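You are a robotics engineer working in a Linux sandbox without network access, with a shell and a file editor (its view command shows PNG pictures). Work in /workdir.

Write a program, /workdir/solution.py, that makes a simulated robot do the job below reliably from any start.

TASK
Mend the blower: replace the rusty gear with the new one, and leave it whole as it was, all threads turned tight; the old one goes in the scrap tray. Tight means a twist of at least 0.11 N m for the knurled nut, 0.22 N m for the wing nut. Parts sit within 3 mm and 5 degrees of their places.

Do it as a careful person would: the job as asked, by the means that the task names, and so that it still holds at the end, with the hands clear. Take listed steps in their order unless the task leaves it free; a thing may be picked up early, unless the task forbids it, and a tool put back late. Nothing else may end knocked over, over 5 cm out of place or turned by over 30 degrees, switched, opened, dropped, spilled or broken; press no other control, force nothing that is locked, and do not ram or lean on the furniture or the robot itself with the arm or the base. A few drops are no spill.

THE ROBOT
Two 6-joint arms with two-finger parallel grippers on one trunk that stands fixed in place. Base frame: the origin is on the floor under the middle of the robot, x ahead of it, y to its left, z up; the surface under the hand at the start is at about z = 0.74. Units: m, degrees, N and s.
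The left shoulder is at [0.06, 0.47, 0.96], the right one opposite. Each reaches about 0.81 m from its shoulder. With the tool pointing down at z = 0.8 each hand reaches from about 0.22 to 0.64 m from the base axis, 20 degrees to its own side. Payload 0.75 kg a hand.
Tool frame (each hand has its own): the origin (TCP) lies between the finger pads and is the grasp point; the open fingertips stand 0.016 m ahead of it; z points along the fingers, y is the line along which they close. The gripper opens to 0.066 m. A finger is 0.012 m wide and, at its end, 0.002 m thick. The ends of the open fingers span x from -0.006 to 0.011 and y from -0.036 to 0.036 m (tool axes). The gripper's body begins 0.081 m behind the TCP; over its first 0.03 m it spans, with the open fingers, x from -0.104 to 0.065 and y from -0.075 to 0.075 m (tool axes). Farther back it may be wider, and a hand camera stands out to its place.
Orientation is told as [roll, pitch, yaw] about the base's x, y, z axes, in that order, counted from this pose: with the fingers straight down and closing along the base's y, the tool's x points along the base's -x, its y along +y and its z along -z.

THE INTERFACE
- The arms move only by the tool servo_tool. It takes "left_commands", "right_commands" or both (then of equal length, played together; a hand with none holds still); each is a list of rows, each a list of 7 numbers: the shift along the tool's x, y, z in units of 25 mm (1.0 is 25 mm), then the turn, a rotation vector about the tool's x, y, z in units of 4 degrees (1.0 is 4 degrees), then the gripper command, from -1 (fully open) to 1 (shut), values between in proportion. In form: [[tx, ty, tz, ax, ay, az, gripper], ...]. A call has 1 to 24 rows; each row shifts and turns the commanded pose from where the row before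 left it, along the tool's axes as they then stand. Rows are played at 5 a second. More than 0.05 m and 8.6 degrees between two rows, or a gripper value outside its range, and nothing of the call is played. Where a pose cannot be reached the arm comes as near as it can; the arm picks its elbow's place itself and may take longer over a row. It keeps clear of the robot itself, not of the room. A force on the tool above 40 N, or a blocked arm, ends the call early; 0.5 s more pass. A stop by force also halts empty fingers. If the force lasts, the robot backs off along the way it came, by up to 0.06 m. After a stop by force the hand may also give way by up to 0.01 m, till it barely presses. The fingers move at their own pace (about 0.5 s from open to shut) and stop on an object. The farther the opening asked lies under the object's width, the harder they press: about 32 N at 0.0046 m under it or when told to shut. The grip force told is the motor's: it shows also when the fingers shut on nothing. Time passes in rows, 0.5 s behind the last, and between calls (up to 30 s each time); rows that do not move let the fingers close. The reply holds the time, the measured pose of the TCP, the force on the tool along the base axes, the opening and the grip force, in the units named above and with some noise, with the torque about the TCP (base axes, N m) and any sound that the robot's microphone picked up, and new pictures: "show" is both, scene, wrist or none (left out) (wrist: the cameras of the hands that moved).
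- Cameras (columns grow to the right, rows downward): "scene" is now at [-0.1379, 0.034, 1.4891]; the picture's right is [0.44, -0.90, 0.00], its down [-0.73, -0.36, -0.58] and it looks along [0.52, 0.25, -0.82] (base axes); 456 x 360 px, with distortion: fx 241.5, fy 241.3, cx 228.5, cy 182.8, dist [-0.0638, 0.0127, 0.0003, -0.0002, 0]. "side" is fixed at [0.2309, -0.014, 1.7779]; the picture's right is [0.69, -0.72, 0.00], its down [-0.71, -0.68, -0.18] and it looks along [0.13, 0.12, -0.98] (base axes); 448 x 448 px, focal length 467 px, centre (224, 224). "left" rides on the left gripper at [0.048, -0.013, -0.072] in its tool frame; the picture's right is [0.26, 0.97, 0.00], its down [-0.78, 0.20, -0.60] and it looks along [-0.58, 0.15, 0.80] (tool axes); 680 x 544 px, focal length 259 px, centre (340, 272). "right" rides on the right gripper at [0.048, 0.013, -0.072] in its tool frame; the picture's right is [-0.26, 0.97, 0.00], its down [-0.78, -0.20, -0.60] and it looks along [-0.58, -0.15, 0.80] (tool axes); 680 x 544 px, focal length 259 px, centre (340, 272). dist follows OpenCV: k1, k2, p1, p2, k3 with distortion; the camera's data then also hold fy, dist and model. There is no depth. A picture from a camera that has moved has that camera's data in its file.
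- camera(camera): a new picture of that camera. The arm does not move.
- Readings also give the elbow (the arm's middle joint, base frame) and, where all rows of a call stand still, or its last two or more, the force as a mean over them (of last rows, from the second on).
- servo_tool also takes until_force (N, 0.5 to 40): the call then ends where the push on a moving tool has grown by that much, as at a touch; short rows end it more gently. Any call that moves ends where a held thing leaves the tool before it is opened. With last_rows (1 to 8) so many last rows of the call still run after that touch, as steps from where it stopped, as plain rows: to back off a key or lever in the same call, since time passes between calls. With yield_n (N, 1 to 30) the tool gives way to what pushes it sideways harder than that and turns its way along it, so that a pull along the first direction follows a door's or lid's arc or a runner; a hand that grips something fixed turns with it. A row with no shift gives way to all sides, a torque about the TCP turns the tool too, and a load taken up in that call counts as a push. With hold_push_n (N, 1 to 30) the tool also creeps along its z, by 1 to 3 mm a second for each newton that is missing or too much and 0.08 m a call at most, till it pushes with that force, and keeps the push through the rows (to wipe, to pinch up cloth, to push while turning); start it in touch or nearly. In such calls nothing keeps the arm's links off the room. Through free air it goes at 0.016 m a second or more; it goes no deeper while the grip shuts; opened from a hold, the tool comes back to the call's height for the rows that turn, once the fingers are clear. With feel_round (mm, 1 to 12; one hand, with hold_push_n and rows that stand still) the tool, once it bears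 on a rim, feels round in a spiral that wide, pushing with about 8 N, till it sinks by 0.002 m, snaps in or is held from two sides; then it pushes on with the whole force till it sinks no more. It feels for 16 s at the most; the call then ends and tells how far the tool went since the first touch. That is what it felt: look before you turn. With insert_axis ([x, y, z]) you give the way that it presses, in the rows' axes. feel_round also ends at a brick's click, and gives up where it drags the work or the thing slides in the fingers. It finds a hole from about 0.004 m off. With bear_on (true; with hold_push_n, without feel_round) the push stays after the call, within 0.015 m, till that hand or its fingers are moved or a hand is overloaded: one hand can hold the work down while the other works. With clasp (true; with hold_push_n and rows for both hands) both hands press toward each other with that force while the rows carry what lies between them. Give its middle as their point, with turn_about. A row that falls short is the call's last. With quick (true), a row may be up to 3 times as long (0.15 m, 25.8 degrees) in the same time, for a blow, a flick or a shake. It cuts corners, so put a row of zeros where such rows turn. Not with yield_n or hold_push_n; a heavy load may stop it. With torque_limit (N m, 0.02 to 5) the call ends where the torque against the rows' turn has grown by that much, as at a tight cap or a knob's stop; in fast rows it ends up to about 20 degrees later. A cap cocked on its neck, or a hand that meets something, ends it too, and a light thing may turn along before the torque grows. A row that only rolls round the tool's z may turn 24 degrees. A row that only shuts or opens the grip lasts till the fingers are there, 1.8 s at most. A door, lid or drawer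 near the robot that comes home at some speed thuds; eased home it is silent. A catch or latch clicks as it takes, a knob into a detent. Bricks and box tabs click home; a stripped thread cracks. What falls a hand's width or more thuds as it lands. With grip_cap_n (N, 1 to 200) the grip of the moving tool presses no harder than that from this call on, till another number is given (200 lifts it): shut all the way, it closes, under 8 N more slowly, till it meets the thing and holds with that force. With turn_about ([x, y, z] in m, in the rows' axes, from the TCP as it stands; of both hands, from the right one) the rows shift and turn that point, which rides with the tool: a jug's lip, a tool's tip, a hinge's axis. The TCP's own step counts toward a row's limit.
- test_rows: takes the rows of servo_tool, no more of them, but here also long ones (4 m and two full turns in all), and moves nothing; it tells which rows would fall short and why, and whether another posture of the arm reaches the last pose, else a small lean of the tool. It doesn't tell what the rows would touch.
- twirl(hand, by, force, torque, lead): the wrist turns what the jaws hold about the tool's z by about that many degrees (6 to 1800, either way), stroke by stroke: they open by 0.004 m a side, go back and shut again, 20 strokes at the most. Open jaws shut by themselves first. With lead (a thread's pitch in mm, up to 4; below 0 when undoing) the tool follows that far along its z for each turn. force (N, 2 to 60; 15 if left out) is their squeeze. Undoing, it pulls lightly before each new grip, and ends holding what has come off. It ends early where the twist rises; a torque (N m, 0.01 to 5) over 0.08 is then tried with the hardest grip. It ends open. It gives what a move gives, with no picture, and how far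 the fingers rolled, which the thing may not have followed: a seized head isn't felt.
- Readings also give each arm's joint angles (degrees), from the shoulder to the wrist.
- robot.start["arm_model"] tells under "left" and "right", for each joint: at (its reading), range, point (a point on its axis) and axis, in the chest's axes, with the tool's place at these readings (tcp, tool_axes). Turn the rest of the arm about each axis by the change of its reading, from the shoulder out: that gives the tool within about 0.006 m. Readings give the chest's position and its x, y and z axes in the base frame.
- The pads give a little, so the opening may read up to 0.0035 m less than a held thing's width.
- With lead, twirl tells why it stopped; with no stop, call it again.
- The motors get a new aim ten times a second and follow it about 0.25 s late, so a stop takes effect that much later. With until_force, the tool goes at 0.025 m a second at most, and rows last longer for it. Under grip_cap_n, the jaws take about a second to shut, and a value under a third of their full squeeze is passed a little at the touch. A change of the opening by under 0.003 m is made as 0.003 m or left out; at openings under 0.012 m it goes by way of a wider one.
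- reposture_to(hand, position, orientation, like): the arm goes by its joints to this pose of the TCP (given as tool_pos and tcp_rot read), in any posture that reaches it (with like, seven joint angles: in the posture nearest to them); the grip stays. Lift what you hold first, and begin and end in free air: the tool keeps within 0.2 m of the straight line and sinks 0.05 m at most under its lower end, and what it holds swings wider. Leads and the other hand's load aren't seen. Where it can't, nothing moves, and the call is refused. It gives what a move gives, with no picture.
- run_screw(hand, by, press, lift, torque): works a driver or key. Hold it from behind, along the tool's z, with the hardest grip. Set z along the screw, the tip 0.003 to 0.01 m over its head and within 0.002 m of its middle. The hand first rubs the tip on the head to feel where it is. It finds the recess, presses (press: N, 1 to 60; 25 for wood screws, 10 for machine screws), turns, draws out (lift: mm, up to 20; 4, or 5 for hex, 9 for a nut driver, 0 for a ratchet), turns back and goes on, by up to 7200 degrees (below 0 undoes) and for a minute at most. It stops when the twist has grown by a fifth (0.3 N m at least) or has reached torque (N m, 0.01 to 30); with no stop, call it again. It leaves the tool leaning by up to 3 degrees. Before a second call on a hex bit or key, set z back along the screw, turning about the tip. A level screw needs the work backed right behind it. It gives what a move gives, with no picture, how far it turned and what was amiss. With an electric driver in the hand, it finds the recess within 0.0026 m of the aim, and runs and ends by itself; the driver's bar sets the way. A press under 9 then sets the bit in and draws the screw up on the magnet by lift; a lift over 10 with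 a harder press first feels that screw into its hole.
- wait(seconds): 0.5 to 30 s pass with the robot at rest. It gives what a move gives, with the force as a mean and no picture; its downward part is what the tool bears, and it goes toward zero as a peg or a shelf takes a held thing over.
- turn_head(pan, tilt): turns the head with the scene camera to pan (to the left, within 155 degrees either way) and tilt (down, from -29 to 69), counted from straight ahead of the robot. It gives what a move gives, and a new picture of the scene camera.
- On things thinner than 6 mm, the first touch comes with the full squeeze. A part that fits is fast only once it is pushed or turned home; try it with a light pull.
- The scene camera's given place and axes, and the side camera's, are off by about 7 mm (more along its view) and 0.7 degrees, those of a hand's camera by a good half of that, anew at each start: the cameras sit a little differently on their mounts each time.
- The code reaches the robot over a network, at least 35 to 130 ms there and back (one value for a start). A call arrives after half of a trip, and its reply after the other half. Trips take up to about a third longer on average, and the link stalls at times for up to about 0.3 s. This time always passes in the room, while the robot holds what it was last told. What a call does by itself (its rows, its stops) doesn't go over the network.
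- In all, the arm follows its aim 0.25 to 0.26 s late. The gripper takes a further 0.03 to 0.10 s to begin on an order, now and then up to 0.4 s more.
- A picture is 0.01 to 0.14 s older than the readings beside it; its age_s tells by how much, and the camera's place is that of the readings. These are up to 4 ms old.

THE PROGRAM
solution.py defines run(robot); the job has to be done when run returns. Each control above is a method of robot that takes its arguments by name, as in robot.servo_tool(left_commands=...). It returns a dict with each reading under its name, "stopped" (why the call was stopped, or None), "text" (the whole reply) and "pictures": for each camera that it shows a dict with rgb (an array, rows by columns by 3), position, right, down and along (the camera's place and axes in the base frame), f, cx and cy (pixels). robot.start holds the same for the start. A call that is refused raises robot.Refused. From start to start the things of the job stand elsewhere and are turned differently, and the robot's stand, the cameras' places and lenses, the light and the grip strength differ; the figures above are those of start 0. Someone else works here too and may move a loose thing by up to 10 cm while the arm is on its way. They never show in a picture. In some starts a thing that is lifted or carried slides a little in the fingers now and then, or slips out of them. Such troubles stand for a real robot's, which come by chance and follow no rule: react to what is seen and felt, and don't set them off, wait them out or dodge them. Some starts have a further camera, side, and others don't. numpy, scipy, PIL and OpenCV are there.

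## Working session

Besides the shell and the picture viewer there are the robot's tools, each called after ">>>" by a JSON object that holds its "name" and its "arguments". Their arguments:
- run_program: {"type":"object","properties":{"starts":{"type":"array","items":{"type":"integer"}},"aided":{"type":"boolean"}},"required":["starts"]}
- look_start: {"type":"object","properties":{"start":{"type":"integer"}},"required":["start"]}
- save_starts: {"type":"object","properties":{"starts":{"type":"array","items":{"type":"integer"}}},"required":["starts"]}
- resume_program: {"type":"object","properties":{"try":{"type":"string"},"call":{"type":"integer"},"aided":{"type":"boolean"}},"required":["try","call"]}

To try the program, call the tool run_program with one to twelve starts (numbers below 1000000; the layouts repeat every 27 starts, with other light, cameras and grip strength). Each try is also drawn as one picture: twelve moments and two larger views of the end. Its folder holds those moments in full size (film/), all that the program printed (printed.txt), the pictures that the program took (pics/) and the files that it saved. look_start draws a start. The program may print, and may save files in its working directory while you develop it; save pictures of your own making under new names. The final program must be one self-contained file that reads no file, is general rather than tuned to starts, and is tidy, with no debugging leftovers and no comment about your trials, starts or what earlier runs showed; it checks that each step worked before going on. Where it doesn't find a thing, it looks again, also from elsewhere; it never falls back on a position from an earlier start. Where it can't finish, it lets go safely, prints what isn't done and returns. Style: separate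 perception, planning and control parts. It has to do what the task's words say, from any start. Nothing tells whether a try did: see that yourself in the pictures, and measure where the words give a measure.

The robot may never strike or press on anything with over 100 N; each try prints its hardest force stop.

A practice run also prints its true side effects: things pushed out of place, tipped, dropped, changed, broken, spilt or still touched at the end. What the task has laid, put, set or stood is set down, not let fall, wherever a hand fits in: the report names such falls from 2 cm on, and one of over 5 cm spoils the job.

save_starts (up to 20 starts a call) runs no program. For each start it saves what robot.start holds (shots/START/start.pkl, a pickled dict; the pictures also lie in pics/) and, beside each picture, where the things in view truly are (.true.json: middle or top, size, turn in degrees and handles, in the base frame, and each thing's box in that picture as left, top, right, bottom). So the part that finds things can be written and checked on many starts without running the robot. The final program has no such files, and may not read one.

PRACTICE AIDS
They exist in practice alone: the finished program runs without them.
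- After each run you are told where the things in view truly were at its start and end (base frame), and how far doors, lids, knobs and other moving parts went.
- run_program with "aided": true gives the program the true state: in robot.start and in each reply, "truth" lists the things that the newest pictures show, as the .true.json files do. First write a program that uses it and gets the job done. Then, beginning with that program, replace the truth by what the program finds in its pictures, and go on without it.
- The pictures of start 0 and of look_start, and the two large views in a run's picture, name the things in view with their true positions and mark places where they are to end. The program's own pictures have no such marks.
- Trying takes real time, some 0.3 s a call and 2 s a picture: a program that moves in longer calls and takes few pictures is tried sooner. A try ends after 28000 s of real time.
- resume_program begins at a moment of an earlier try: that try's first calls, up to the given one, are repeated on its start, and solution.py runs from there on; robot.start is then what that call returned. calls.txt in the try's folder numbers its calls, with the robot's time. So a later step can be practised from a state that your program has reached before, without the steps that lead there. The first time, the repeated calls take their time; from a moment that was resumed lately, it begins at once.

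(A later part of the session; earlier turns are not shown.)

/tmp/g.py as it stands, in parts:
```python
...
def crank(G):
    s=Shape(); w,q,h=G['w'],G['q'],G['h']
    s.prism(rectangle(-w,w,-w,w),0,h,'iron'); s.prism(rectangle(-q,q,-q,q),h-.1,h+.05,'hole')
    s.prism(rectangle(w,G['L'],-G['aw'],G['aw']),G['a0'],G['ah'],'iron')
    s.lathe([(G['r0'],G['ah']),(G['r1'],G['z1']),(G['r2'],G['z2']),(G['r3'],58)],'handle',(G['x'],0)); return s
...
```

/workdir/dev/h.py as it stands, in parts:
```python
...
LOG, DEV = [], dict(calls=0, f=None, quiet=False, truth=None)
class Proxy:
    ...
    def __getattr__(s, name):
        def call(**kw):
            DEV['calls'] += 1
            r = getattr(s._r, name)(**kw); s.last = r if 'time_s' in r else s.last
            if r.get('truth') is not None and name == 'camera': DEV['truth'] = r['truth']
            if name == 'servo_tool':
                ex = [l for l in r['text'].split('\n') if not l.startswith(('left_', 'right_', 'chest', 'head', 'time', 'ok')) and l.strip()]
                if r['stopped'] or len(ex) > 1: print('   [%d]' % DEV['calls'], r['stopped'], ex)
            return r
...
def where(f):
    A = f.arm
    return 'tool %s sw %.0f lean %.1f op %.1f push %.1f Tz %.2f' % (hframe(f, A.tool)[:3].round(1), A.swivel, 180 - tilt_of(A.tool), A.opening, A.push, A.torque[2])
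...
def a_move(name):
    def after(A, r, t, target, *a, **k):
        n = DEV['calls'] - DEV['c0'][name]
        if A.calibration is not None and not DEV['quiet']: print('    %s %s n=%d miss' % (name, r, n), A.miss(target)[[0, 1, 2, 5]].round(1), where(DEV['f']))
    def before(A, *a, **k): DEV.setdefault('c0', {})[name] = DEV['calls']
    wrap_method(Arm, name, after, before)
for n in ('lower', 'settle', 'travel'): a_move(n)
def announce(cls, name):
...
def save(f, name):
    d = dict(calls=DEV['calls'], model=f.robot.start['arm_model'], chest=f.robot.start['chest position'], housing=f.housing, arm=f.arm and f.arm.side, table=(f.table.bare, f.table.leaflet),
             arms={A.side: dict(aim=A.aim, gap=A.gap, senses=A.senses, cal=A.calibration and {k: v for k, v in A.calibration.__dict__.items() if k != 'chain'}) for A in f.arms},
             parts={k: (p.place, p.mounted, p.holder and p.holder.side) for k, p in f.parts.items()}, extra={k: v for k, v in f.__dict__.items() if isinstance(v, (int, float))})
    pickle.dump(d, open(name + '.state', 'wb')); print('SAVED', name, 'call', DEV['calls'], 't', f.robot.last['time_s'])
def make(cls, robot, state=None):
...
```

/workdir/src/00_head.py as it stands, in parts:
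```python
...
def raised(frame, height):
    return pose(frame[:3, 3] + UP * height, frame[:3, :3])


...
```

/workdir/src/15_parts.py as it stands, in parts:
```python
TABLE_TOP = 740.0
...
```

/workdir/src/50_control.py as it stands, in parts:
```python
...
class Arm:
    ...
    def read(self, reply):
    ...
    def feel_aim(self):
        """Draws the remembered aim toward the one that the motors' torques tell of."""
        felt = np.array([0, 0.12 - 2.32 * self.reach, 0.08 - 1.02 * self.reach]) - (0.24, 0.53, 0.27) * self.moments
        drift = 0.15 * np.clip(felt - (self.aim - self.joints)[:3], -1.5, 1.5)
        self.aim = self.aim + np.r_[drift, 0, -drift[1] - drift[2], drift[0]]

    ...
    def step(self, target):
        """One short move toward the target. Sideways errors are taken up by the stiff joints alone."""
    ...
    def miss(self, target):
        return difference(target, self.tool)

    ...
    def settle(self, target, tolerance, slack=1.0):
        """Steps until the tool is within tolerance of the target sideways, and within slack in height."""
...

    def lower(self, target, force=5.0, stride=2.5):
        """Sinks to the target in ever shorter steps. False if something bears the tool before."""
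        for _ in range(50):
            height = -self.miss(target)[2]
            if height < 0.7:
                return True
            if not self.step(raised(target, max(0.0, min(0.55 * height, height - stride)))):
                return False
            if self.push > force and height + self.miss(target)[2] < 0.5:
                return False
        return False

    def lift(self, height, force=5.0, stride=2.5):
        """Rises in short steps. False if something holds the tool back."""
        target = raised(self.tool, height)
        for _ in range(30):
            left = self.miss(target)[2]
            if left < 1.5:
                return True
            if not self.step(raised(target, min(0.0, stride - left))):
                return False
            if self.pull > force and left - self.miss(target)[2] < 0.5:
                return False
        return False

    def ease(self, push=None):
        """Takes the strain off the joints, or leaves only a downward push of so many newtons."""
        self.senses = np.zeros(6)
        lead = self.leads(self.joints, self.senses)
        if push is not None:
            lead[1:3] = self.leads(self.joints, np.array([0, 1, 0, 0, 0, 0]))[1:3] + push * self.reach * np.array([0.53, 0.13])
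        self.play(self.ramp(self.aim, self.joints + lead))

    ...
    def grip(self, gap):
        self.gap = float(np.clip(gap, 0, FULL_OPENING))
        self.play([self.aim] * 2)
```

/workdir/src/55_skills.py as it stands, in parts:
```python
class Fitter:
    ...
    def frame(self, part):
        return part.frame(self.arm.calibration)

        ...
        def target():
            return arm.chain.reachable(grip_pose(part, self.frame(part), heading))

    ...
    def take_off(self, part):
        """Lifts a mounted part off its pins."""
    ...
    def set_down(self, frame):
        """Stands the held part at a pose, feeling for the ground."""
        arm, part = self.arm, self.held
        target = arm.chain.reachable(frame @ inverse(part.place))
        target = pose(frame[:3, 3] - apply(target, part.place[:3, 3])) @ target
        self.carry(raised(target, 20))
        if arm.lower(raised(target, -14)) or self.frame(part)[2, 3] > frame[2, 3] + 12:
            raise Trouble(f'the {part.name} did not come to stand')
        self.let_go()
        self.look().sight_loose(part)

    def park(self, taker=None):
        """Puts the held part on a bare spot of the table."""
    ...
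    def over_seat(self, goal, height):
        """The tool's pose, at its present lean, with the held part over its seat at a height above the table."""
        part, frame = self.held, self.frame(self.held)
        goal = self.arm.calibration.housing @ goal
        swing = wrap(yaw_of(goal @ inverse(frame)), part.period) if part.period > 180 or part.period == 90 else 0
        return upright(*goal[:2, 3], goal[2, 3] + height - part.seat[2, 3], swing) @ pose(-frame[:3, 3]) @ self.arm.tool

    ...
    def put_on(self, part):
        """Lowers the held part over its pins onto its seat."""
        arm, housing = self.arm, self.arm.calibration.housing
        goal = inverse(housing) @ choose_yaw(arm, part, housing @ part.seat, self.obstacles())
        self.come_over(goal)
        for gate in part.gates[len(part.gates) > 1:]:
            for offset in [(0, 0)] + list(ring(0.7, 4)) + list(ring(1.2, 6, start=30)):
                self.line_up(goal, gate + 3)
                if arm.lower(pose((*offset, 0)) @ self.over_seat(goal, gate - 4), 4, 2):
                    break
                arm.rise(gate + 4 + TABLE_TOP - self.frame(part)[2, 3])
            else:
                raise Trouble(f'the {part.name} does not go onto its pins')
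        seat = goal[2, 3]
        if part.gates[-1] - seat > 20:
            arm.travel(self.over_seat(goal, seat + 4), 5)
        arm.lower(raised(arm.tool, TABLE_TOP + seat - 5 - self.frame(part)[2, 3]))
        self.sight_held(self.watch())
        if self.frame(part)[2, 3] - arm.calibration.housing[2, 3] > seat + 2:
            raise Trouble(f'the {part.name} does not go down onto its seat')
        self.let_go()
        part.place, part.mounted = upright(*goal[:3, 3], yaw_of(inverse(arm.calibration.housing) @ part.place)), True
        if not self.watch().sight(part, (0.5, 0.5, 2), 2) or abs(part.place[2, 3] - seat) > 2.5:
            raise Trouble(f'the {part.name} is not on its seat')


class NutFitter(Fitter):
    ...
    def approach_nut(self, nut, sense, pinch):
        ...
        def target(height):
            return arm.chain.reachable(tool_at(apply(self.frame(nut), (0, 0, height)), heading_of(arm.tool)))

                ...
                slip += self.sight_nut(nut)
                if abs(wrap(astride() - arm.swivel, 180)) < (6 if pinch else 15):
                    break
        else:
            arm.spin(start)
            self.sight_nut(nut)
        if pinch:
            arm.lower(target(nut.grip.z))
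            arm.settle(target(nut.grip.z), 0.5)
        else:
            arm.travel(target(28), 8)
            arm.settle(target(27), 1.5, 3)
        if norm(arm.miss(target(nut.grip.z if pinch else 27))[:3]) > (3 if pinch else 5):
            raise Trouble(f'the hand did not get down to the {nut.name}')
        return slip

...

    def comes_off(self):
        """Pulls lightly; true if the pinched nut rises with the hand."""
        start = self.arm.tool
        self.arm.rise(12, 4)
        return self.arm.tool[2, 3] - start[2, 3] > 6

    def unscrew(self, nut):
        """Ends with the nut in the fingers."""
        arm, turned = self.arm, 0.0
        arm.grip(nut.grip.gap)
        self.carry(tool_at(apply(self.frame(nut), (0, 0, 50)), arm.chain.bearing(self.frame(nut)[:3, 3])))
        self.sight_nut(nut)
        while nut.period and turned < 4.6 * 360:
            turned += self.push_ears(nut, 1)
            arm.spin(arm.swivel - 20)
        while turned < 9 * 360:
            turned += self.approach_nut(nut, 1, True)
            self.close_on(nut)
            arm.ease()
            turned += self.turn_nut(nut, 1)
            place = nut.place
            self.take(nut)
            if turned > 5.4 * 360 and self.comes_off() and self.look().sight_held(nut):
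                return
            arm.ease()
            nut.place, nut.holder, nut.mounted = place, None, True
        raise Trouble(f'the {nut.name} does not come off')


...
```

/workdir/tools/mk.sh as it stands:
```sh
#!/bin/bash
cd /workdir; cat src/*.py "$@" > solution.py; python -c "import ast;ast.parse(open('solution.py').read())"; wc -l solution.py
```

```bash
cd /workdir; grep -v "joints allow" runs/035_start4/printed.txt | cut -c1-220; grep -m3 -B1 "41 N" runs/035_start4/printed.txt | cut -c1-400
```

```text
   #0 housing doubt 0.1 sup 0.79 len 596 [-0.1  0.1  0.2] [-0.   0.   0.3] cpu 0.1
   #0 knurled nut sup 0.34 len 121 col 0.59 d [ 0.4 -0.   1.1] [-0.   0.1  0. ] at [-40.2  -0.3 138.9] yaw -127.7 tilt 0.1 cpu 0.0
    lower True n=0 miss [ 1.4 -1.1 -0.5  0. ] tool [-41.1  -1.4 157.8] sw -169 lean 0.5 op 41.6 push -3.6 Tz 0.05
      step tool [-41.2  -1.5 157.7] sw -170 lean 0.5 op 41.6 push -2.2 Tz 0.01 pull -5.9 lead [-0.13 -1.09 -0.31  0.02 -0.42 -0.42] F [ 1.8 -3.2  1.5] reach 0.50
      step tool [-40.9  -1.2 157.7] sw -170 lean 0.5 op 41.6 push -0.8 Tz 0.03 pull -7.3 lead [-0.15 -1.01 -0.3   0.04 -0.77 -0.41] F [-3.4  3.6  0.6] reach 0.50
      step tool [-39.7   1.  157.8] sw -170 lean 0.8 op 41.6 push -1.6 Tz 0.03 pull -6.5 lead [-0.   -0.98 -0.25 -0.15 -0.48 -0.23] F [ 2.8 -2.8  2.2] reach 0.50
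      step tool [-39.7   1.2 157.8] sw -170 lean 0.9 op 41.6 push -2.6 Tz 0.00 pull -5.5 lead [ 0.12 -1.01 -0.2  -0.05 -0.32 -0.18] F [ 3.8 -3.   1.4] reach 0.50
      step tool [-39.9   0.9 157.6] sw -170 lean 0.8 op 41.6 push -2.5 Tz -0.04 pull -5.6 lead [ 0.17 -1.01 -0.25 -0.06 -0.15 -0.2 ] F [-1.1  1.3 -0.3] reach 0.50
      step tool [-39.   -0.5 157.6] sw -170 lean 0.8 op 41.6 push -3.0 Tz 0.01 pull -5.1 lead [ 0.02 -1.01 -0.28  0.03 -0.   -0.45] F [ 2.  -1.5  0.4] reach 0.50
      step tool [-39.1  -0.6 157.5] sw -170 lean 0.8 op 41.6 push -2.6 Tz 0.02 pull -5.5 lead [-0.18 -0.99 -0.32  0.03  0.12 -0.42] F [ 3.3 -3.7  1.4] reach 0.50
      step tool [-40.4  -0.5 156.7] sw -170 lean 0.6 op 41.6 push -3.6 Tz 0.10 pull -4.5 lead [-0.16 -1.03 -0.42  0.    0.15 -0.37] F [ 5.  -5.7  1.1] reach 0.50
    settle False n=8 miss [ 0.5 -0.4  0.6  0. ] tool [-40.4  -0.5 156.7] sw -170 lean 0.6 op 41.6 push -3.6 Tz 0.10
    grip 28.7 sq 32.6
tool [-40.7  -0.2 156.6] sw -170 lean 0.6 op 28.7 push -4.5 Tz 0.05 [ 5.4 -6.5  0.5]
      step tool [-40.7  -0.4 156.5] sw -170 lean 0.5 op 28.7 push -11.6 Tz -0.05 pull 3.5 lead [-0.01 -2.53 -0.52 -0.12  0.66  0.01] F [ 7.3 -9.1 -5.8] reach 0.50
      step tool [-40.7  -0.4 156.5] sw -170 lean 0.5 op 28.7 push -15.1 Tz -0.07 pull 7.0 lead [-0.03 -2.91 -0.79 -0.12  1.27  0.01] F [ 6.1 -7.5 -9.8] reach 0.50
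lift False
tool [-40.7  -0.1 156.8] sw -170 lean 0.5 op 28.7 push -1.0 Tz 0.05 [-6.3  5.6 -0.5]
   #1 housing doubt 0.1 sup 0.83 len 644 [-0.2  0.3  0.2] [-0.   0.   0.4] cpu 0.0
  turned 339 tool [-40.6  -0.4 156.9] sw 170 lean 0.6 op 28.7 push -1.7 Tz 0.04 z 139.5
      step tool [-40.8  -0.8 156.9] sw 170 lean 0.5 op 28.7 push -7.1 Tz 0.02 pull -1.0 lead [-0.04 -2.32 -0.58 -0.01  0.38 -0.05] F [ 7.1 -8.2 -1.5] reach 0.50
      step tool [-40.8  -0.8 157.1] sw 170 lean 0.4 op 28.7 push -9.3 Tz -0.07 pull 1.2 lead [-0.02 -2.5  -0.82 -0.1   0.73 -0.25] F [ 0.8 -1.  -6.3] reach 0.50
      step tool [-40.7  -1.2 158.4] sw 170 lean 0.4 op 28.7 push -9.4 Tz -0.01 pull 1.3 lead [-0.09 -2.65 -0.87 -0.09  0.74 -0.28] F [-0.3 -1.4 -6.5] reach 0.50
      step tool [-41.8  -1.5 160. ] sw 169 lean 0.3 op 28.7 push -8.7 Tz 0.01 pull 0.6 lead [-0.07 -2.75 -0.85 -0.12  0.3  -0.14] F [-0.7  1.  -6.3] reach 0.50
      step tool [-41.2  -0.9 161.1] sw 169 lean 0.3 op 28.7 push -9.2 Tz 0.04 pull 1.0 lead [-0.1  -2.89 -0.83 -0.05  0.21 -0.16] F [-0.3 -1.5 -6.2] reach 0.50
      step tool [-40.1   0.3 164. ] sw 169 lean 0.4 op 28.7 push -9.2 Tz 0.01 pull 1.1 lead [-0.08 -3.02 -0.53  0.    0.08 -0.13] F [-0.1 -0.4 -6.4] reach 0.50
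      step tool [-40.8  -0.  165.5] sw 169 lean 0.4 op 28.7 push -9.6 Tz -0.03 pull 1.5 lead [ 0.12 -2.96 -0.8   0.02  0.37 -0.1 ] F [ 0.7 -0.1 -6.7] reach 0.50
lift True
   #2 housing doubt 0.1 sup 0.95 len 813 [-1.8 -0.7 -0. ] [-0.2  0.1  0.7] cpu 0.1
   #2 knurled nut (held) sup 0.91 len 217 col 0.81 d [ 2.1  0.3 -2.1] [-0.3  1.3 -0.1] at [-41.6  -0.5 146.3] yaw -149.2 tilt 1.1 cpu 0.0
SAVED knurl_held call 118 t 159.8
 park [call 118 t 160]
    travel None n=1 miss [ 0.2 -0.4  6.3 -0.1] tool [-40.9   0.2 216.4] sw 169 lean 0.7 op 28.7 push -8.5 Tz -0.02
   #3 knurled nut (held) sup 0.93 len 228 col 0.79 d [ 0.5  0.1 -0.7] [ 0.  -0.4 -0. ] at [-42.6  -1.1 196.1] yaw -149.1 tilt 0.4 cpu 0.0
    travel None n=1 miss [-0.2 -0.1  2.1 -0.1] tool [-41.    0.4 221.3] sw 170 lean 0.7 op 28.7 push -4.7 Tz -0.04
    travel None n=1 miss [ 1.7 -0.1  3.1 -0.4] tool [-164.6  -91.3  220.3] sw 119 lean 0.8 op 28.7 push -10.2 Tz 0.05
   #4 knurled nut (held) sup 0.98 len 238 col 0.83 d [ 0.  -0.1  0. ] [-0.2  0.3  0. ] at [-166.8  -90.9  200. ] yaw 161.2 tilt 0.1 cpu 0.0
 set_down [call 123 t 165]
    travel None n=1 miss [ 1.7 -0.1 -0.9 -0.4] tool [-164.4  -91.4   41.2] sw 120 lean 0.9 op 28.7 push 0.5 Tz 0.02
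      step tool [-164.2  -91.2   24.2] sw 119 lean 0.9 op 28.7 push -0.5 Tz -0.01 pull -9.1 lead [-0.31 -0.17  0.07 -0.15 -0.48 -0.77] F [ 0.1 -1.4  2.7] reach 0.35
      step tool [-164.4  -90.5   19.2] sw 119 lean 0.8 op 28.7 push 13.9 Tz 0.04 pull -23.5 lead [-0.38  0.58  0.03 -0.09 -1.25 -0.72] F [-5.5  3.1 17.2] reach 0.35
      step tool [-162.3  -88.6   17.1] sw 119 lean 0.7 op 28.7 push 19.6 Tz 0.03 pull -29.2 lead [-0.45  1.45  0.03  0.03 -1.38 -0.9 ] F [-4.9  1.7 22.9] reach 0.35
      step tool [-162.5  -88.6   16.2] sw 119 lean 0.7 op 28.7 push 30.8 Tz 0.08 pull -40.4 lead [-0.44  2.37  0.05 -0.09 -1.83 -0.71] F [-8.   4.6 34.2] reach 0.35
      step tool [-162.4  -88.8   16. ] sw 119 lean 0.6 op 28.7 push 0.9 Tz 0.02 pull -10.5 lead [0. 0. 0. 0. 0. 0.] F [-1.1  0.   4.1] reach 0.35
    lower False n=5 miss [-1.   1.7 -9.7 -0.1] tool [-162.4  -88.8   16. ] sw 119 lean 0.6 op 28.7 push 0.9 Tz 0.02
 let_go [call 129 t 172]
    travel None n=1 miss [-0.3  0.8 -2.3  0.3] tool [-161.2  -88.2   53.7] sw 119 lean 1.1 op 41.6 push -11.1 Tz -0.07
   #5 knurled nut sup 0.84 len 238 col 0.80 d [-0.8 -0.7  2.7] [-0.  0.  0.] at [-163.   -87.8   -1.7] yaw 160.9 tilt 0.0 cpu 0.0
SAVED knurl call 133 t 176.0
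 take_off crank [call 133 t 176]
 grasp crank [call 133 t 176]
    travel None n=1 miss [-0.4  1.  -1.8  0.2] tool [-160.8  -87.4  220.7] sw 119 lean 2.1 op 31.5 push -10.2 Tz -0.03
    travel None n=2 miss [-0.3 -0.3 -6.2 -0.1] tool [-40.2 -33.7 225.2] sw -128 lean 0.9 op 31.5 push -0.1 Tz 0.00
    travel None n=1 miss [-1.8  1.3 -4.9 -0.2] tool [-38.6 -32.3 175.2] sw -128 lean 1.1 op 31.5 push 0.3 Tz 0.03
   #6 housing doubt 0.1 sup 0.90 len 635 [-1.4 -0.3 -0.3] [-0.1  0.1  0.6] cpu 0.1
   #6 crank sup 0.70 len 757 col 0.74 d [ 0.  -0.7  1.7] [0.9 7.1 0.2] at [-40.7  -0.3 119.7] yaw -89.8 tilt 7.1 cpu 0.0
      step tool [-39.6 -34.8 157.1] sw -127 lean 0.3 op 31.5 push 1.2 Tz 0.02 pull -9.4 lead [ 0.09  0.07  0.11 -0.07  0.61  0.17] F [ 0.8 -2.9  4.7] reach 0.48
      step tool [-40.9 -35.9 148.1] sw -127 lean 0.2 op 31.5 push 0.6 Tz 0.00 pull -8.8 lead [ 0.1   0.03  0.12 -0.02  0.5   0.13] F [ 1.6 -1.1  3.8] reach 0.48
      step tool [-40.6 -35.7 143.4] sw -127 lean 0.1 op 31.5 push 0.8 Tz 0.01 pull -9.1 lead [ 0.14  0.03  0.15 -0.07  0.57 -0.  ] F [ 1.6 -0.9  4. ] reach 0.48
      step tool [-41.4 -36.6 140.5] sw -127 lean 0.1 op 31.5 push 0.8 Tz 0.01 pull -9.1 lead [ 0.11  0.2  -0.18 -0.05  0.81 -0.12] F [ 1.4 -1.7  4.1] reach 0.48
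      step tool [-40.9 -36.8 137.7] sw -127 lean 0.2 op 31.5 push 0.8 Tz 0.04 pull -9.0 lead [ 0.03  0.04 -0.02  0.02  0.58 -0.24] F [1.3 0.1 3.7] reach 0.48
      step tool [-40.9 -37.1 135.4] sw -127 lean 0.4 op 31.5 push -0.6 Tz 0.03 pull -7.7 lead [-0.17 -0.15 -0.07  0.02  0.61 -0.38] F [-1.6  0.1  1.9] reach 0.48
    lower True n=6 miss [ 1.   0.   1.2 -0. ] tool [-40.9 -37.1 135.4] sw -127 lean 0.4 op 31.5 push -0.6 Tz 0.03
   #7 housing doubt 0.1 sup 0.89 len 539 [-0.6  0.   0.4] [ 0.1 -0.   0.1] cpu 0.0
   #7 crank sup 0.57 len 747 col 0.69 d [ 0.3 -0.7  1. ] [ 0.2  6.2 -0.2] at [-40.7  -0.4 118.9] yaw -90.0 tilt 6.2 cpu 0.1
      step tool [-40.3 -35.3 133.4] sw -127 lean 0.2 op 31.5 push 0.7 Tz 0.07 pull -9.0 lead [-0.11 -0.13  0.01 -0.01  0.71 -0.44] F [-1.   0.2  3.3] reach 0.48
      step tool [-40.9 -35.8 131.8] sw -128 lean 0.4 op 31.5 push -0.1 Tz 0.00 pull -8.1 lead [ 0.12 -0.21 -0.07 -0.02  0.8  -0.15] F [-3.5  4.7  1.3] reach 0.48
    lower True n=2 miss [-0.3 -0.1  0.6  0.2] tool [-40.9 -35.8 131.8] sw -128 lean 0.4 op 31.5 push -0.1 Tz 0.00
    settle True n=0 miss [-0.3 -0.1  0.6  0.2] tool [-40.9 -35.8 131.8] sw -128 lean 0.4 op 31.5 push -0.1 Tz 0.00
    grip 15.4 sq 32.9
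    travel None n=1 miss [-0.8  0.6  1.1  0.2] tool [-40.  -35.  159.4] sw -128 lean 0.2 op 15.4 push -9.8 Tz 0.02
 park [call 150 t 201]
    travel None n=1 miss [-0.5  0.9  2.7 -0. ] tool [-39.  -34.5 184.5] sw -128 lean 0.7 op 15.4 push -10.0 Tz -0.05
   #8 crank (held) sup 0.58 len 567 col 0.70 d [-0.  -0.1 -0.2] [-0.2 -0.  -0.1] at [-38.9   1.1 172.2] yaw -90.3 tilt 6.8 cpu 0.0
    travel None n=1 miss [-1.1  2.5  2.7 -0.1] tool [-228.4    5.9  184.7] sw -122 lean 6.3 op 15.4 push -11.0 Tz -0.02
   #9 crank (held) sup 0.55 len 559 col 0.69 d [ 0.1  0.  -0.3] [ 0.3 -0.2  0.1] at [-246.9   34.2  168. ] yaw -56.8 tilt 1.1 cpu 0.0
 set_down [call 154 t 205]
    travel None n=1 miss [-3.5  3.9  1.3 -0.1] tool [-226.9    8.3   35.2] sw -126 lean 6.2 op 15.4 push -0.4 Tz -0.01
      step tool [-229.7    5.    19.7] sw -126 lean 6.7 op 15.4 push -1.2 Tz 0.01 pull -7.9 lead [-0.18 -0.56  0.24 -0.9   0.85  0.39] F [-1.8  0.7  1.9] reach 0.39
      step tool [-230.     4.2   17.6] sw -126 lean 6.7 op 15.4 push 14.1 Tz -0.04 pull -23.2 lead [-0.32  0.54  0.14 -0.76 -0.19  0.28] F [-7.5  2.9 17.3] reach 0.39
      step tool [-229.7    5.5   17.6] sw -126 lean 6.6 op 15.4 push 30.8 Tz -0.02 pull -39.9 lead [-0.34  1.75  0.22 -0.87 -1.23  0.56] F [-12.6   4.2  34. ] reach 0.39
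    lower False n=3 miss [ -0.5   1.2 -15.2   0. ] tool [-229.7    5.5   17.6] sw -126 lean 6.6 op 15.4 push 30.8 Tz -0.02
 let_go [call 158 t 210]
    travel None n=1 miss [-1.4  2.1  0.7  0. ] tool [-225.8    9.    52.6] sw -126 lean 6.7 op 32.5 push -10.6 Tz 0.01
   #10 crank sup 0.89 len 1011 col 0.70 d [-0.3  0.6 -0.1] [ 0.3  0.1 -0.4] at [-246.6   35.4    0.3] yaw -57.2 tilt 0.3 cpu 0.0
SAVED crank call 162 t 213.6
      step tool [-162.5  -88.6   16.2] sw 119 lean 0.7 op 28.7 push 30.8 Tz 0.08 pull -40.4 lead [-0.44  2.37  0.05 -0.09 -1.83 -0.71] F [-8.   4.6 34.2] reach 0.35
   [129] stopped in row 1 (left hand): the force on the tool passed its limit at 41 N (the readings are from after the stop); the commanded pose is now the measured one ["left joints allow a turn about the tool's z of: [290.0, -50.0]", 'stops so far: 1, the hardest at 41 N', 'stopped in row 1 (left hand): the force on the tool passed its limit at 41 N (the readings are from after the stop); the co
--
 let_go [call 129 t 172]
   [130] None ["left joints allow a turn about the tool's z of: [290.0, -50.0]", 'stops so far: 1, the hardest at 41 N']
   [131] None ["left joints allow a turn about the tool's z of: [290.0, -50.0]", 'stops so far: 1, the hardest at 41 N']
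```

```bash
cd /workdir; python - <<'E'
p='src/50_control.py'; s=open(p).read()
s=s.replace('''        """Draws the remembered aim toward the one that the motors' torques tell of."""
''','''        """Draws the remembered aim toward the one that the motors' torques tell of, while the tool is free."""
        if max(self.push, self.pull) > 3:
            return
''')
old=s[s.index("    def lower(self"):s.index("    def lift(self")]
new='''    def lower(self, target, beyond=0.0, force=5.0, stride=2.5):
        """Sinks to the target in ever shorter steps, and so far beyond it. False if something bears the tool before."""
        for _ in range(50):
            height = -self.miss(target)[2]
            if height < 0.7 - beyond:
                return True
            if not self.step(raised(target, max(-beyond, min(max(0.55 * height, height - 12), height - stride)
                                                if height > 0 else height - stride))):
                return False
            if self.push > force * (1 if height + self.miss(target)[2] < 0.5 else 2):
                return False
        return False

'''
new='''    def lower(self, target, beyond=0.0, force=5.0, stride=2.5):
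        """Sinks to the target in ever shorter steps, and so far beyond it. False if something bears the tool before."""
        for _ in range(50):
            height = -self.miss(target)[2]
            if height < 0.7 - beyond:
                return True
            if not self.step(raised(target, max(height - max(0.45 * height, stride), -beyond))):
                return False
            if self.push > force * (1 if height + self.miss(target)[2] < 0.5 else 2):
                return False
        return False

'''
s=s.replace(old,new)
s=s.replace("np.array([0.53, 0.13])","np.array([0.21, 0.05])")
open(p,'w').write(s)
p='src/55_skills.py'; s=open(p).read()
s=s.replace("if arm.lower(raised(target, -14)) or","if arm.lower(target, 14) or")
s=s.replace("self.over_seat(goal, gate - 4), 4, 2):","self.over_seat(goal, gate - 4), 0, 4, 2):")
s=s.replace("arm.lower(raised(arm.tool, TABLE_TOP + seat - 5 - self.frame(part)[2, 3]))","arm.lower(raised(arm.tool, TABLE_TOP + seat - self.frame(part)[2, 3]), 5)")
old=s[s.index("    def comes_off"):s.index("    def unscrew")]
s=s.replace(old,'')
s=s.replace("turned > 5.4 * 360 and self.comes_off() and","turned > 5.8 * 360 and arm.lift(10) and")
s=s.replace("arm.settle(target(nut.grip.z), 0.5)","arm.settle(target(nut.grip.z), 0.8)")
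open(p,'w').write(s)
p='dev/h.py'; s=open(p).read()
s=s.replace("""if r['stopped'] or len(ex) > 1: print('   [%d]' % DEV['calls'], r['stopped'], ex)""","""ex = [l for l in ex if not l.startswith(('left joints', 'right joints', 'stops so far', 'stopped in'))]
                if r['stopped'] or ex: print('   [%d]' % DEV['calls'], (r['stopped'] or '')[:110], ex)""")
s=s.replace("for n in ('lower', 'settle', 'travel'): a_move(n)","for n in ('lower', 'settle'): a_move(n)\nwrap_method(Arm, 'lift', lambda A, r, t, *a, **k: print('    lift', r, where(DEV['f'])))")
open(p,'w').write(s)
E
cat > dev/y2.py <<'E'
@guarded
def run(robot):
    f = make(NutFitter, robot, '/workdir/runs/035_start4/crank.state'); P = f.parts
    for k in ('inner wing', 'outer wing'):
        f.unscrew(P[k]); save(f, k.split()[0] + '_held'); f.park(); save(f, k.split()[0])
    for k in ('bridge', 'wheel'):
        f.take_off(P[k]); f.park(); save(f, k)
    f.take_off(P['rusty']); save(f, 'rusty_held')
E
tools/mk.sh dev/h.py dev/y2.py
```

```text
1716 solution.py
```

>>> {"name": "resume_program", "arguments": {"try": "035_start4", "call": 162, "aided": true}}

```text
start 4: the program ran to its end; ended at 612 s after 337 calls; force stops 1, the hardest at 41 N; side effects: fb bridge is still touched; picture: runs/036_start4/film.png
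truly, at the start (base frame, m): blower housing middle [0.404, 0.052, 0.81], turned -86.0 degrees; new gear middle [0.505, 0.27, 0.757], turned -135.0 degrees; crank wheel middle [0.399, 0.112, 0.836], turned -86.0 degrees; gear bridge middle [0.402, 0.08, 0.83], turned -86.0 degrees; crank middle [0.361, 0.11, 0.886], turned -176.0 degrees; knurled nut middle [0.399, 0.112, 0.879], turned -86.0 degrees; wing nut middle [0.396, 0.158, 0.846], turned -86.0 degrees; wing nut middle [0.407, 0.003, 0.846], turned -86.0 degrees; rusty gear middle [0.402, 0.072, 0.808], turned -86.0 degrees; tray top [0.409, -0.175, 0.744], turned -80.0 degrees; scrap tray middle [0.409, -0.175, 0.754], turned -80.0 degrees
truly, at the end (base frame, m): blower housing middle [0.403, 0.054, 0.81], turned -85.0 degrees; new gear middle [0.505, 0.27, 0.757], turned -135.0 degrees; crank wheel middle [0.398, 0.114, 0.836], turned -85.0 degrees; gear bridge middle [0.401, 0.083, 0.883], turned -85.0 degrees; crank middle [0.386, 0.299, 0.769], turned -143.0 degrees; knurled nut middle [0.299, 0.226, 0.748], turned 65.0 degrees; wing nut middle [0.355, 0.37, 0.752], turned -79.0 degrees; wing nut middle [0.497, 0.361, 0.752], turned -80.0 degrees; rusty gear middle [0.401, 0.074, 0.808], turned -85.0 degrees; tray top [0.409, -0.175, 0.744], turned -80.0 degrees; blower leaflet middle [0.673, 0.203, 0.873], turned -95.0 degrees; scrap tray middle [0.409, -0.175, 0.754], turned -80.0 degrees
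ing nut sup 0.85 len 378 col 0.78 d [-0.1 -0.2  0.2] [ 0.1 -0.  -0.1] at [ 70.    0.2 100. ] yaw -161.0 tilt 0.1 cpu 0.0
    lower True n=6 miss [-0.6  0.8 -0.   0. ] tool [ 70.8   0.5 119.4] sw -15 lean 2.6 op 30.1 push -0.2 Tz 0.01
    settle True n=6 miss [ 0.1 -0.5 -0.8 -0.2] tool [ 69.5  -0.1 120.2] sw -15 lean 2.3 op 30.1 push -7.1 Tz 0.03
    grip 16.8 sq 33.0
  turned 184 tool [ 68.9   0.2 121.5] sw 169 lean 2.3 op 16.4 push 1.8 Tz 0.01 z 100.6
    lift True tool [ 69.    0.7 131.2] sw 169 lean 3.1 op 16.4 push -7.5 Tz -0.03
   #33 outer wing nut (held) sup 0.83 len 376 col 0.67 d [-0.2 -0.  -0. ] [ 0.  -1.  -4.3] at [ 69.8   1.3 110.2] yaw 18.9 tilt 1.8 cpu 0.0
SAVED outer_held call 462 t 569.4
 park [call 462 t 569]
   #34 outer wing nut (held) sup 0.87 len 372 col 0.68 d [-0.2 -0.1 -0.3] [-0.2  0.1 -0. ] at [ 71.7   2.7 165.9] yaw 18.5 tilt 6.2 cpu 0.0
   #35 outer wing nut (held) sup 0.94 len 431 col 0.68 d [-0.2  0.  -0.3] [ 0.2  0.1 -0.3] at [-279.7  122.7  161.6] yaw 6.3 tilt 1.4 cpu 0.0
 set_down [call 466 t 576]
    lower False n=5 miss [ 0.1 -0.  -1.2  0.2] tool [-283.2  118.1   22.4] sw 116 lean 1.3 op 16.4 push 6.5 Tz 0.04
 let_go [call 472 t 582]
   #36 outer wing nut sup 0.82 len 354 col 0.76 d [ 1.2  0.1 -1.3] [ 0.1 -0.1 -0.6] at [-279.5  121.6    1. ] yaw 5.8 tilt 0.1 cpu 0.0
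SAVED outer call 476 t 586.0
 take_off gear bridge [call 476 t 586]
 grasp gear bridge [call 476 t 586]
   #37 housing doubt 0.1 sup 0.96 len 1097 [-0.7  0.3  0.1] [ 0.  -0.1  0.4] cpu 0.1
    lower True n=5 miss [-0.2 -0.4 -0.7 -0.1] tool [ -8.4   0.2 108. ] sw 142 lean 0.4 op 53.6 push 0.7 Tz 0.00
   #38 housing doubt 0.1 sup 0.90 len 942 [-0.1  0.1 -0.1] [ 0.  -0.2  0.2] cpu 0.0
    lower True n=2 miss [0.7 0.1 0.4 0. ] tool [ -7.9  -0.7 102.9] sw 142 lean 0.4 op 53.6 push 0.8 Tz 0.00
    settle False n=8 miss [-0.1 -0.7 -0.1  0.1] tool [ -8.7   0.2 103.4] sw 142 lean 0.4 op 53.6 push -7.6 Tz -0.03
    grip 37.8 sq 33.0
Traceback (most recent call last):
  File "solution.py", line 1705, in run
    try: body(robot)
         ~~~~^^^^^^^
  File "solution.py", line 1715, in run
    f.take_off(P[k]); f.park(); save(f, k)
    ~~~~~~~~~~^^^^^^
  File "solution.py", line 1643, in new
    t = time.process_time(); r = old(self, *a, **k)
                                 ~~~^^^^^^^^^^^^^^^
  File "solution.py", line 1439, in take_off
    raise Trouble(f'the {part.name} does not come off')
<run_path>.Trouble: the gear bridge does not come off
SAVED fail call 499 t 611.8
```

```bash
cd /workdir; grep -v "housing doubt 0.1" runs/036_start4/printed.txt | cut -c1-170 | head -120
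```

```text
   #0 inner wing nut sup 0.88 len 439 col 0.80 d [-0.1 -0.2 -0.8] [ 0.  -0.1  0.1] at [-86.1  -0.2  93.2] yaw 0.1 tilt 0.1 cpu 0.0
   #1 inner wing nut sup 0.91 len 408 col 0.81 d [-0.  -0.1 -0.4] [-0.   0.  -0.1] at [-86.   -0.1  93.2] yaw -0.0 tilt 0.0 cpu 0.0
    settle True n=2 miss [-0.9 -0.1  2.  -0. ] tool [-86.    0.9 118.4] sw -44 lean 0.6 op 26.2 push -0.7 Tz -0.04
  turned 173 tool [-85.    3.3 118.6] sw 169 lean 1.2 op 26.2 push -3.0 Tz -0.05 z 94.0
   #2 inner wing nut sup 0.91 len 401 col 0.79 d [ 0.1 -0.1 -0.3] [0.  0.  7.2] at [-86.1   0.1  93.7] yaw 179.7 tilt 0.0 cpu 0.0
    settle True n=2 miss [-0.4  1.2  1.8 -0.1] tool [-84.8   0.3 119.1] sw -51 lean 0.6 op 26.2 push -1.0 Tz -0.03
  turned 173 tool [-83.    2.6 119.2] sw 169 lean 1.4 op 26.2 push -3.1 Tz -0.07 z 94.5
   #3 inner wing nut sup 0.88 len 395 col 0.79 d [ 0.  -0.3 -0.1] [0. 0. 5.] at [-86.   -0.3  94.3] yaw -2.3 tilt 0.0 cpu 0.0
    settle True n=1 miss [ 0.4  0.2  0.9 -0.2] tool [-85.9  -0.4 120.5] sw -51 lean 0.1 op 26.2 push -0.5 Tz -0.03
  turned 176 tool [-83.2   1.9 120.3] sw 170 lean 0.9 op 26.2 push -3.6 Tz -0.03 z 95.0
   #4 inner wing nut sup 0.88 len 381 col 0.78 d [-0.1  0.2 -0.1] [ 0.  -0.   3.1] at [-85.9  -0.2  94.9] yaw 176.4 tilt 0.0 cpu 0.0
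    settle True n=2 miss [ 0.4 -0.4  1.9 -0.2] tool [-86.5  -0.3 120.1] sw -51 lean 0.1 op 26.2 push 0.6 Tz -0.03
  turned 176 tool [-85.5   2.1 120.1] sw 169 lean 0.7 op 26.9 push -3.5 Tz -0.08 z 95.6
   #5 inner wing nut sup 0.87 len 387 col 0.77 d [ 0.1 -0.1  0. ] [-0.   0.   0.8] at [-86.   -0.1  95.6] yaw -6.5 tilt 0.0 cpu 0.0
    settle True n=3 miss [-0.8 -0.1  1.2 -0.2] tool [-86.    0.8 121.4] sw -51 lean 0.2 op 26.9 push -9.0 Tz -0.05
  turned 179 tool [-84.7   2.4 122. ] sw 169 lean 0.8 op 24.1 push -2.4 Tz -0.02 z 96.2
   #6 inner wing nut sup 0.85 len 388 col 0.80 d [-0.1  0.1 -0.1] [ 0.  -0.1  5.6] at [-85.9  -0.1  96.1] yaw 178.1 tilt 0.1 cpu 0.0
    settle True n=2 miss [ 0.   0.3  1.5 -0. ] tool [-85.7  -0.1 121.6] sw -51 lean 0.2 op 26.9 push -0.3 Tz -0.02
  turned 174 tool [-83.9   1.6 121.7] sw 169 lean 0.9 op 24.5 push -2.7 Tz -0.09 z 96.7
   #7 inner wing nut sup 0.88 len 384 col 0.78 d [ 0.  -0.1 -0.1] [-0.   0.   3.2] at [-86.   -0.1  96.6] yaw -4.4 tilt 0.0 cpu 0.0
    settle True n=2 miss [ 0.4 -0.2  1.7  0.1] tool [-86.2  -0.4 121.9] sw -51 lean 0.6 op 24.5 push 0.5 Tz 0.03
  turned 177 tool [-85.    1.  121.5] sw 169 lean 0.1 op 24.5 push -4.3 Tz -0.10 z 97.3
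   #8 inner wing nut sup 0.89 len 400 col 0.78 d [-0.1  0.1 -0. ] [ 0.  -0.1  1.3] at [-85.9  -0.1  97.3] yaw 174.2 tilt 0.1 cpu 0.0
    settle True n=2 miss [-0.2 -0.5  0.1 -0.2] tool [-86.5   0.2 124.1] sw -50 lean 0.1 op 24.5 push 0.7 Tz -0.01
  turned 178 tool [-84.7   1.9 124.3] sw 169 lean 0.9 op 24.5 push -3.6 Tz -0.05 z 97.9
   #9 inner wing nut sup 0.86 len 373 col 0.80 d [0.1 0.1 0.1] [-0.1  0.   4.3] at [-85.9   0.1  98. ] yaw -3.1 tilt 0.1 cpu 0.0
    settle True n=2 miss [-0.2  0.   2.1 -0.1] tool [-86.    0.2 122.9] sw -51 lean 0.2 op 24.5 push -1.3 Tz -0.07
  turned 176 tool [-83.9   2.  123. ] sw 169 lean 1.0 op 24.5 push -2.4 Tz 0.01 z 98.6
   #10 inner wing nut sup 0.87 len 373 col 0.79 d [-0.1  0.4 -0.1] [-0.1 -0.1  4.2] at [-85.9  -0.4  98.5] yaw 176.9 tilt 0.1 cpu 0.0
    settle True n=1 miss [-0.4  1.   1.1  0.1] tool [-85.    0.4 124.4] sw -51 lean 0.6 op 24.5 push -0.1 Tz 0.08
  turned 176 tool [-83.2   2.1 124.3] sw 169 lean 1.1 op 24.5 push -3.9 Tz -0.01 z 99.1
   #11 inner wing nut sup 0.87 len 381 col 0.78 d [ 0.1 -0.2  0.1] [0. 0. 5.] at [-85.9  -0.2  99.2] yaw -2.1 tilt 0.1 cpu 0.0
    lower True n=5 miss [ 0.6  0.  -0.7 -0.2] tool [-86.   -0.6 119.3] sw -50 lean 0.3 op 30.4 push 0.6 Tz 0.02
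    settle True n=0 miss [ 0.6  0.  -0.7 -0. ] tool [-86.   -0.6 119.3] sw -50 lean 0.3 op 30.4 push 0.6 Tz 0.02
    grip 17.1 sq 33.1
  turned 220 tool [-86.9   0.  119.8] sw 169 lean 0.2 op 17.1 push 3.2 Tz -0.06 z 99.9
   #12 inner wing nut sup 0.89 len 396 col 0.82 d [-0.1 -0.3  0.1] [ 0.1 -0.   1.1] at [-86.1   0.3 100. ] yaw -141.4 tilt 0.1 cpu 0.0
    lower True n=6 miss [ 0.1 -0.3 -0.1 -0. ] tool [-86.3  -0.  119.6] sw -6 lean 0.1 op 30.1 push 0.5 Tz 0.09
    settle True n=0 miss [ 0.1 -0.3 -0.1 -0. ] tool [-86.3  -0.  119.6] sw -6 lean 0.1 op 30.1 push 0.5 Tz 0.09
    grip 17.1 sq 33.2
  turned 175 tool [-86.2   0.4 119.7] sw 169 lean 0.4 op 17.1 push -1.5 Tz 0.05 z 100.6
    lift True tool [-86.4   0.  129.1] sw 169 lean 0.3 op 17.1 push -9.8 Tz 0.06
   #13 inner wing nut (held) sup 0.90 len 399 col 0.75 d [-0.4 -0.2 -0.2] [-0.4 -0.4  0.6] at [-86.7  -0.4 109.8] yaw 34.5 tilt 0.5 cpu 0.0
SAVED inner_held call 298 t 378.0
 park [call 298 t 378]
   #14 inner wing nut (held) sup 0.87 len 398 col 0.76 d [-0.2  0.  -0.3] [0.2 0.3 0.3] at [-85.8   0.3 163.1] yaw 34.6 tilt 0.8 cpu 0.0
   #15 inner wing nut (held) sup 0.85 len 394 col 0.72 d [-0.2  0.1 -0.2] [ 0.6  0.  -0.2] at [-302.3  -18.2  160.5] yaw 7.0 tilt 1.3 cpu 0.0
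 set_down [call 302 t 383]
    lower False n=5 miss [-1.2 -0.9  0.7  0.2] tool [-303.3  -18.7   18.9] sw 116 lean 0.5 op 17.1 push 11.3 Tz 0.12
 let_go [call 308 t 389]
   #16 inner wing nut sup 0.81 len 342 col 0.78 d [ 0.2 -0.6 -0.6] [ 0.   0.  -0.9] at [-302.4  -17.6   -1.5] yaw 6.0 tilt 0.0 cpu 0.0
SAVED inner call 312 t 393.1
   #17 outer wing nut sup 0.86 len 431 col 0.77 d [-0.  -0.  -0.6] [ 0.  -0.   0.3] at [70.  -0.  93.4] yaw 0.3 tilt 0.0 cpu 0.0
   #18 outer wing nut sup 0.89 len 401 col 0.78 d [ 0.  -0.1 -0.4] [-0.   0.  -0.5] at [70.  -0.1 93.3] yaw -0.2 tilt 0.0 cpu 0.0
    settle True n=1 miss [-0.5  0.9  0.6 -0. ] tool [ 70.9   0.5 119.9] sw -33 lean 3.2 op 26.2 push -1.3 Tz 0.02
  turned 163 tool [ 71.8   2.3 121.1] sw 169 lean 3.6 op 26.2 push -2.3 Tz -0.03 z 94.1
   #19 outer wing nut sup 0.84 len 368 col 0.76 d [-0.   0.2 -0.3] [-0.   0.   7.2] at [70.  -0.2 93.7] yaw 169.7 tilt 0.0 cpu 0.0
    settle True n=2 miss [-0.2  0.8  0.9  0.1] tool [ 70.8   0.1 120. ] sw -51 lean 2.8 op 26.2 push -0.5 Tz -0.02
  turned 173 tool [ 72.    2.7 119.5] sw 169 lean 3.4 op 26.2 push -3.4 Tz 0.00 z 94.5
   #20 outer wing nut sup 0.85 len 381 col 0.76 d [ 0.2 -0.2 -0.1] [0.  0.  6.6] at [70.2 -0.3 94.4] yaw -10.8 tilt 0.1 cpu 0.0
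    settle True n=3 miss [ 0.5 -0.   1.4  0.1] tool [ 69.9  -0.5 120.1] sw -51 lean 2.2 op 26.2 push -2.2 Tz -0.01
  turned 174 tool [ 71.1   1.1 119.4] sw 170 lean 2.7 op 26.9 push -2.8 Tz -0.03 z 95.1
   #21 outer wing nut sup 0.83 len 405 col 0.75 d [-0.2  0.1 -0.2] [-0.1 -0.1 -0.9] at [70.1 -0.1 94.8] yaw 162.3 tilt 0.1 cpu 0.0
    settle True n=3 miss [ 0.2 -0.2 -0.8 -0. ] tool [ 69.8  -0.1 122.8] sw -51 lean 2.3 op 26.9 push 0.0 Tz 0.01
  turned 181 tool [ 71.2   2.4 122.3] sw 169 lean 2.9 op 27.3 push -2.9 Tz -0.03 z 95.6
   #22 outer wing nut sup 0.83 len 369 col 0.77 d [ 0.1  0.1 -0.1] [-0.1  0.   6.6] at [70.1  0.1 95.5] yaw -10.5 tilt 0.1 cpu 0.0
    settle True n=2 miss [-0.3  1.1 -0.1  0. ] tool [ 71.2   0.2 122.6] sw -52 lean 3.4 op 27.3 push -1.1 Tz -0.06
  turned 173 tool [ 72.9   2.4 120.2] sw 170 lean 4.0 op 24.5 push -4.1 Tz -0.05 z 96.1
   #23 outer wing nut sup 0.87 len 388 col 0.79 d [-0.1  0.  -0.1] [ 0.  -0.   7.5] at [70.1 -0.1 96.1] yaw 170.4 tilt 0.0 cpu 0.0
    settle True n=1 miss [-0.7  0.3  0.2 -0. ] tool [ 70.3   0.6 122.9] sw -51 lean 2.9 op 24.5 push -0.7 Tz -0.05
  turned 172 tool [ 70.7   9.9 126.1] sw 169 lean 4.4 op 24.8 push -1.6 Tz -0.01 z 96.7
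   #24 outer wing nut sup 0.84 len 382 col 0.77 d [ 0.2  0.  -0.2] [  0.    0.  -54.3] at [70.1 -0.2 96.4] yaw -72.0 tilt 0.0 cpu 0.0
   #25 outer wing nut sup 0.87 len 396 col 0.76 d [ 0.2 -0.3  0. ] [ 0.1  0.  -0.9] at [69.8 -0.3 96.6] yaw -72.9 tilt 0.1 cpu 0.0
    settle True n=2 miss [0.  0.7 0.  0.3] tool [ 70.7  -0.1 123.6] sw -106 lean 2.6 op 26.9 push -0.4 Tz -0.04
  turned 235 tool [ 71.9   1.5 123.3] sw 169 lean 3.1 op 24.1 push -2.7 Tz 0.07 z 97.4
   #26 outer wing nut sup 0.89 len 400 col 0.78 d [-0.1  0.  -0.1] [ 0.  -0.1  4.1] at [70.1 -0.1 97.3] yaw 166.3 tilt 0.1 cpu 0.0
    settle True n=2 miss [-0.1 -0.1 -0.8  0.2] tool [ 69.9   0.1 125.2] sw -52 lean 2.6 op 24.1 push -0.1 Tz -0.05
  turned 176 tool [ 71.7   1.4 125. ] sw 169 lean 3.3 op 24.5 push -3.5 Tz -0.07 z 98.0
   #27 outer wing nut sup 0.88 len 394 col 0.77 d [ 0.1 -0.1 -0.1] [0.  0.1 4.5] at [70.1 -0.1 97.9] yaw -13.2 tilt 0.1 cpu 0.0
    settle True n=1 miss [-0.9  1.2  0.5 -0.2] tool [ 71.2   0.8 124.4] sw -52 lean 2.9 op 24.1 push -0.6 Tz -0.03
  turned 175 tool [ 73.2   2.7 125.3] sw 169 lean 3.5 op 24.5 push -1.9 Tz -0.06 z 98.6
   #28 outer wing nut sup 0.83 len 370 col 0.80 d [-0.1 -0.  -0. ] [ 0.  -0.   8.6] at [70.1  0.  98.5] yaw 170.9 tilt 0.0 cpu 0.0
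    settle True n=4 miss [-0.9 -0.1  0.  -0.1] tool [ 70.    0.9 125.5] sw -52 lean 3.2 op 24.1 push -7.0 Tz -0.04
  turned 172 tool [ 71.3   3.5 126.9] sw 169 lean 3.9 op 24.5 push -1.5 Tz -0.03 z 99.1
   #29 outer wing nut sup 0.83 len 364 col 0.78 d [ 0.2 -0.1  0. ] [-0.   0.1 10.9] at [70.2 -0.1 99.2] yaw -6.7 tilt 0.1 cpu 0.0
   #30 outer wing nut sup 0.84 len 386 col 0.78 d [ 0.1  0.1 -0. ] [-0.   0.   0.5] at [70.1  0.1 99.1] yaw -6.2 tilt 0.1 cpu 0.0
    lower True n=5 miss [ 1.3 -0.2  0.4  0. ] tool [ 69.7  -1.3 118.3] sw -42 lean 2.5 op 30.4 push 0.8 Tz 0.01
    settle True n=1 miss [ 0.2 -0.4  0.   0.1] tool [ 69.6  -0.2 118.6] sw -42 lean 2.5 op 30.4 push 0.9 Tz 0.00
    grip 17.5 sq 32.5
  turned 211 tool [ 68.4  -0.  119.2] sw 169 lean 2.6 op 17.1 push 4.9 Tz 0.01 z 99.9
   #31 outer wing nut sup 0.82 len 376 col 0.80 d [-0. -0. -0.] [ 0.1 -0.  -5.7] at [70.   0.  99.8] yaw -161.0 tilt 0.1 cpu 0.0
   #32 outer wing nut sup 0.85 len 378 col 0.78 d [-0.1 -0.2  0.2] [ 0.1 -0.  -0.1] at [ 70.    0.2 100. ] yaw -161.0 tilt 0.1 cpu 0.0
    lower True n=6 miss [-0.6  0.8 -0.   0. ] tool [ 70.8   0.5 119.4] sw -15 lean 2.6 op 30.1 push -0.2 Tz 0.01
    settle True n=6 miss [ 0.1 -0.5 -0.8 -0.2] tool [ 69.5  -0.1 120.2] sw -15 lean 2.3 op 30.1 push -7.1 Tz 0.03
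    grip 16.8 sq 33.0
  turned 184 tool [ 68.9   0.2 121.5] sw 169 lean 2.3 op 16.4 push 1.8 Tz 0.01 z 100.6
    lift True tool [ 69.    0.7 131.2] sw 169 lean 3.1 op 16.4 push -7.5 Tz -0.03
   #33 outer wing nut (held) sup 0.83 len 376 col 0.67 d [-0.2 -0.  -0. ] [ 0.  -1.  -4.3] at [ 69.8   1.3 110.2] yaw 18.9 tilt 1.8 cpu 0.0
SAVED outer_held call 462 t 569.4
 park [call 462 t 569]
   #34 outer wing nut (held) sup 0.87 len 372 col 0.68 d [-0.2 -0.1 -0.3] [-0.2  0.1 -0. ] at [ 71.7   2.7 165.9] yaw 18.5 tilt 6.2 cpu 0.0
   #35 outer wing nut (held) sup 0.94 len 431 col 0.68 d [-0.2  0.  -0.3] [ 0.2  0.1 -0.3] at [-279.7  122.7  161.6] yaw 6.3 tilt 1.4 cpu 0.0
 set_down [call 466 t 576]
    lower False n=5 miss [ 0.1 -0.  -1.2  0.2] tool [-283.2  118.1   22.4] sw 116 lean 1.3 op 16.4 push 6.5 Tz 0.04
 let_go [call 472 t 582]
   #36 outer wing nut sup 0.82 len 354 col 0.76 d [ 1.2  0.1 -1.3] [ 0.1 -0.1 -0.6] at [-279.5  121.6    1. ] yaw 5.8 tilt 0.1 cpu 0.0
SAVED outer call 476 t 586.0
 take_off gear bridge [call 476 t 586]
 grasp gear bridge [call 476 t 586]
    lower True n=5 miss [-0.2 -0.4 -0.7 -0.1] tool [ -8.4   0.2 108. ] sw 142 lean 0.4 op 53.6 push 0.7 Tz 0.00
    lower True n=2 miss [0.7 0.1 0.4 0. ] tool [ -7.9  -0.7 102.9] sw 142 lean 0.4 op 53.6 push 0.8 Tz 0.00
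    settle False n=8 miss [-0.1 -0.7 -0.1  0.1] tool [ -8.7   0.2 103.4] sw 142 lean 0.4 op 53.6 push -7.6 Tz -0.03
    grip 37.8 sq 33.0
Traceback (most recent call last):
  File "solution.py", line 1705, in run
    try: body(robot)
         ~~~~^^^^^^^
  File "solution.py", line 1715, in run
    f.take_off(P[k]); f.park(); save(f, k)
    ~~~~~~~~~~^^^^^^
```

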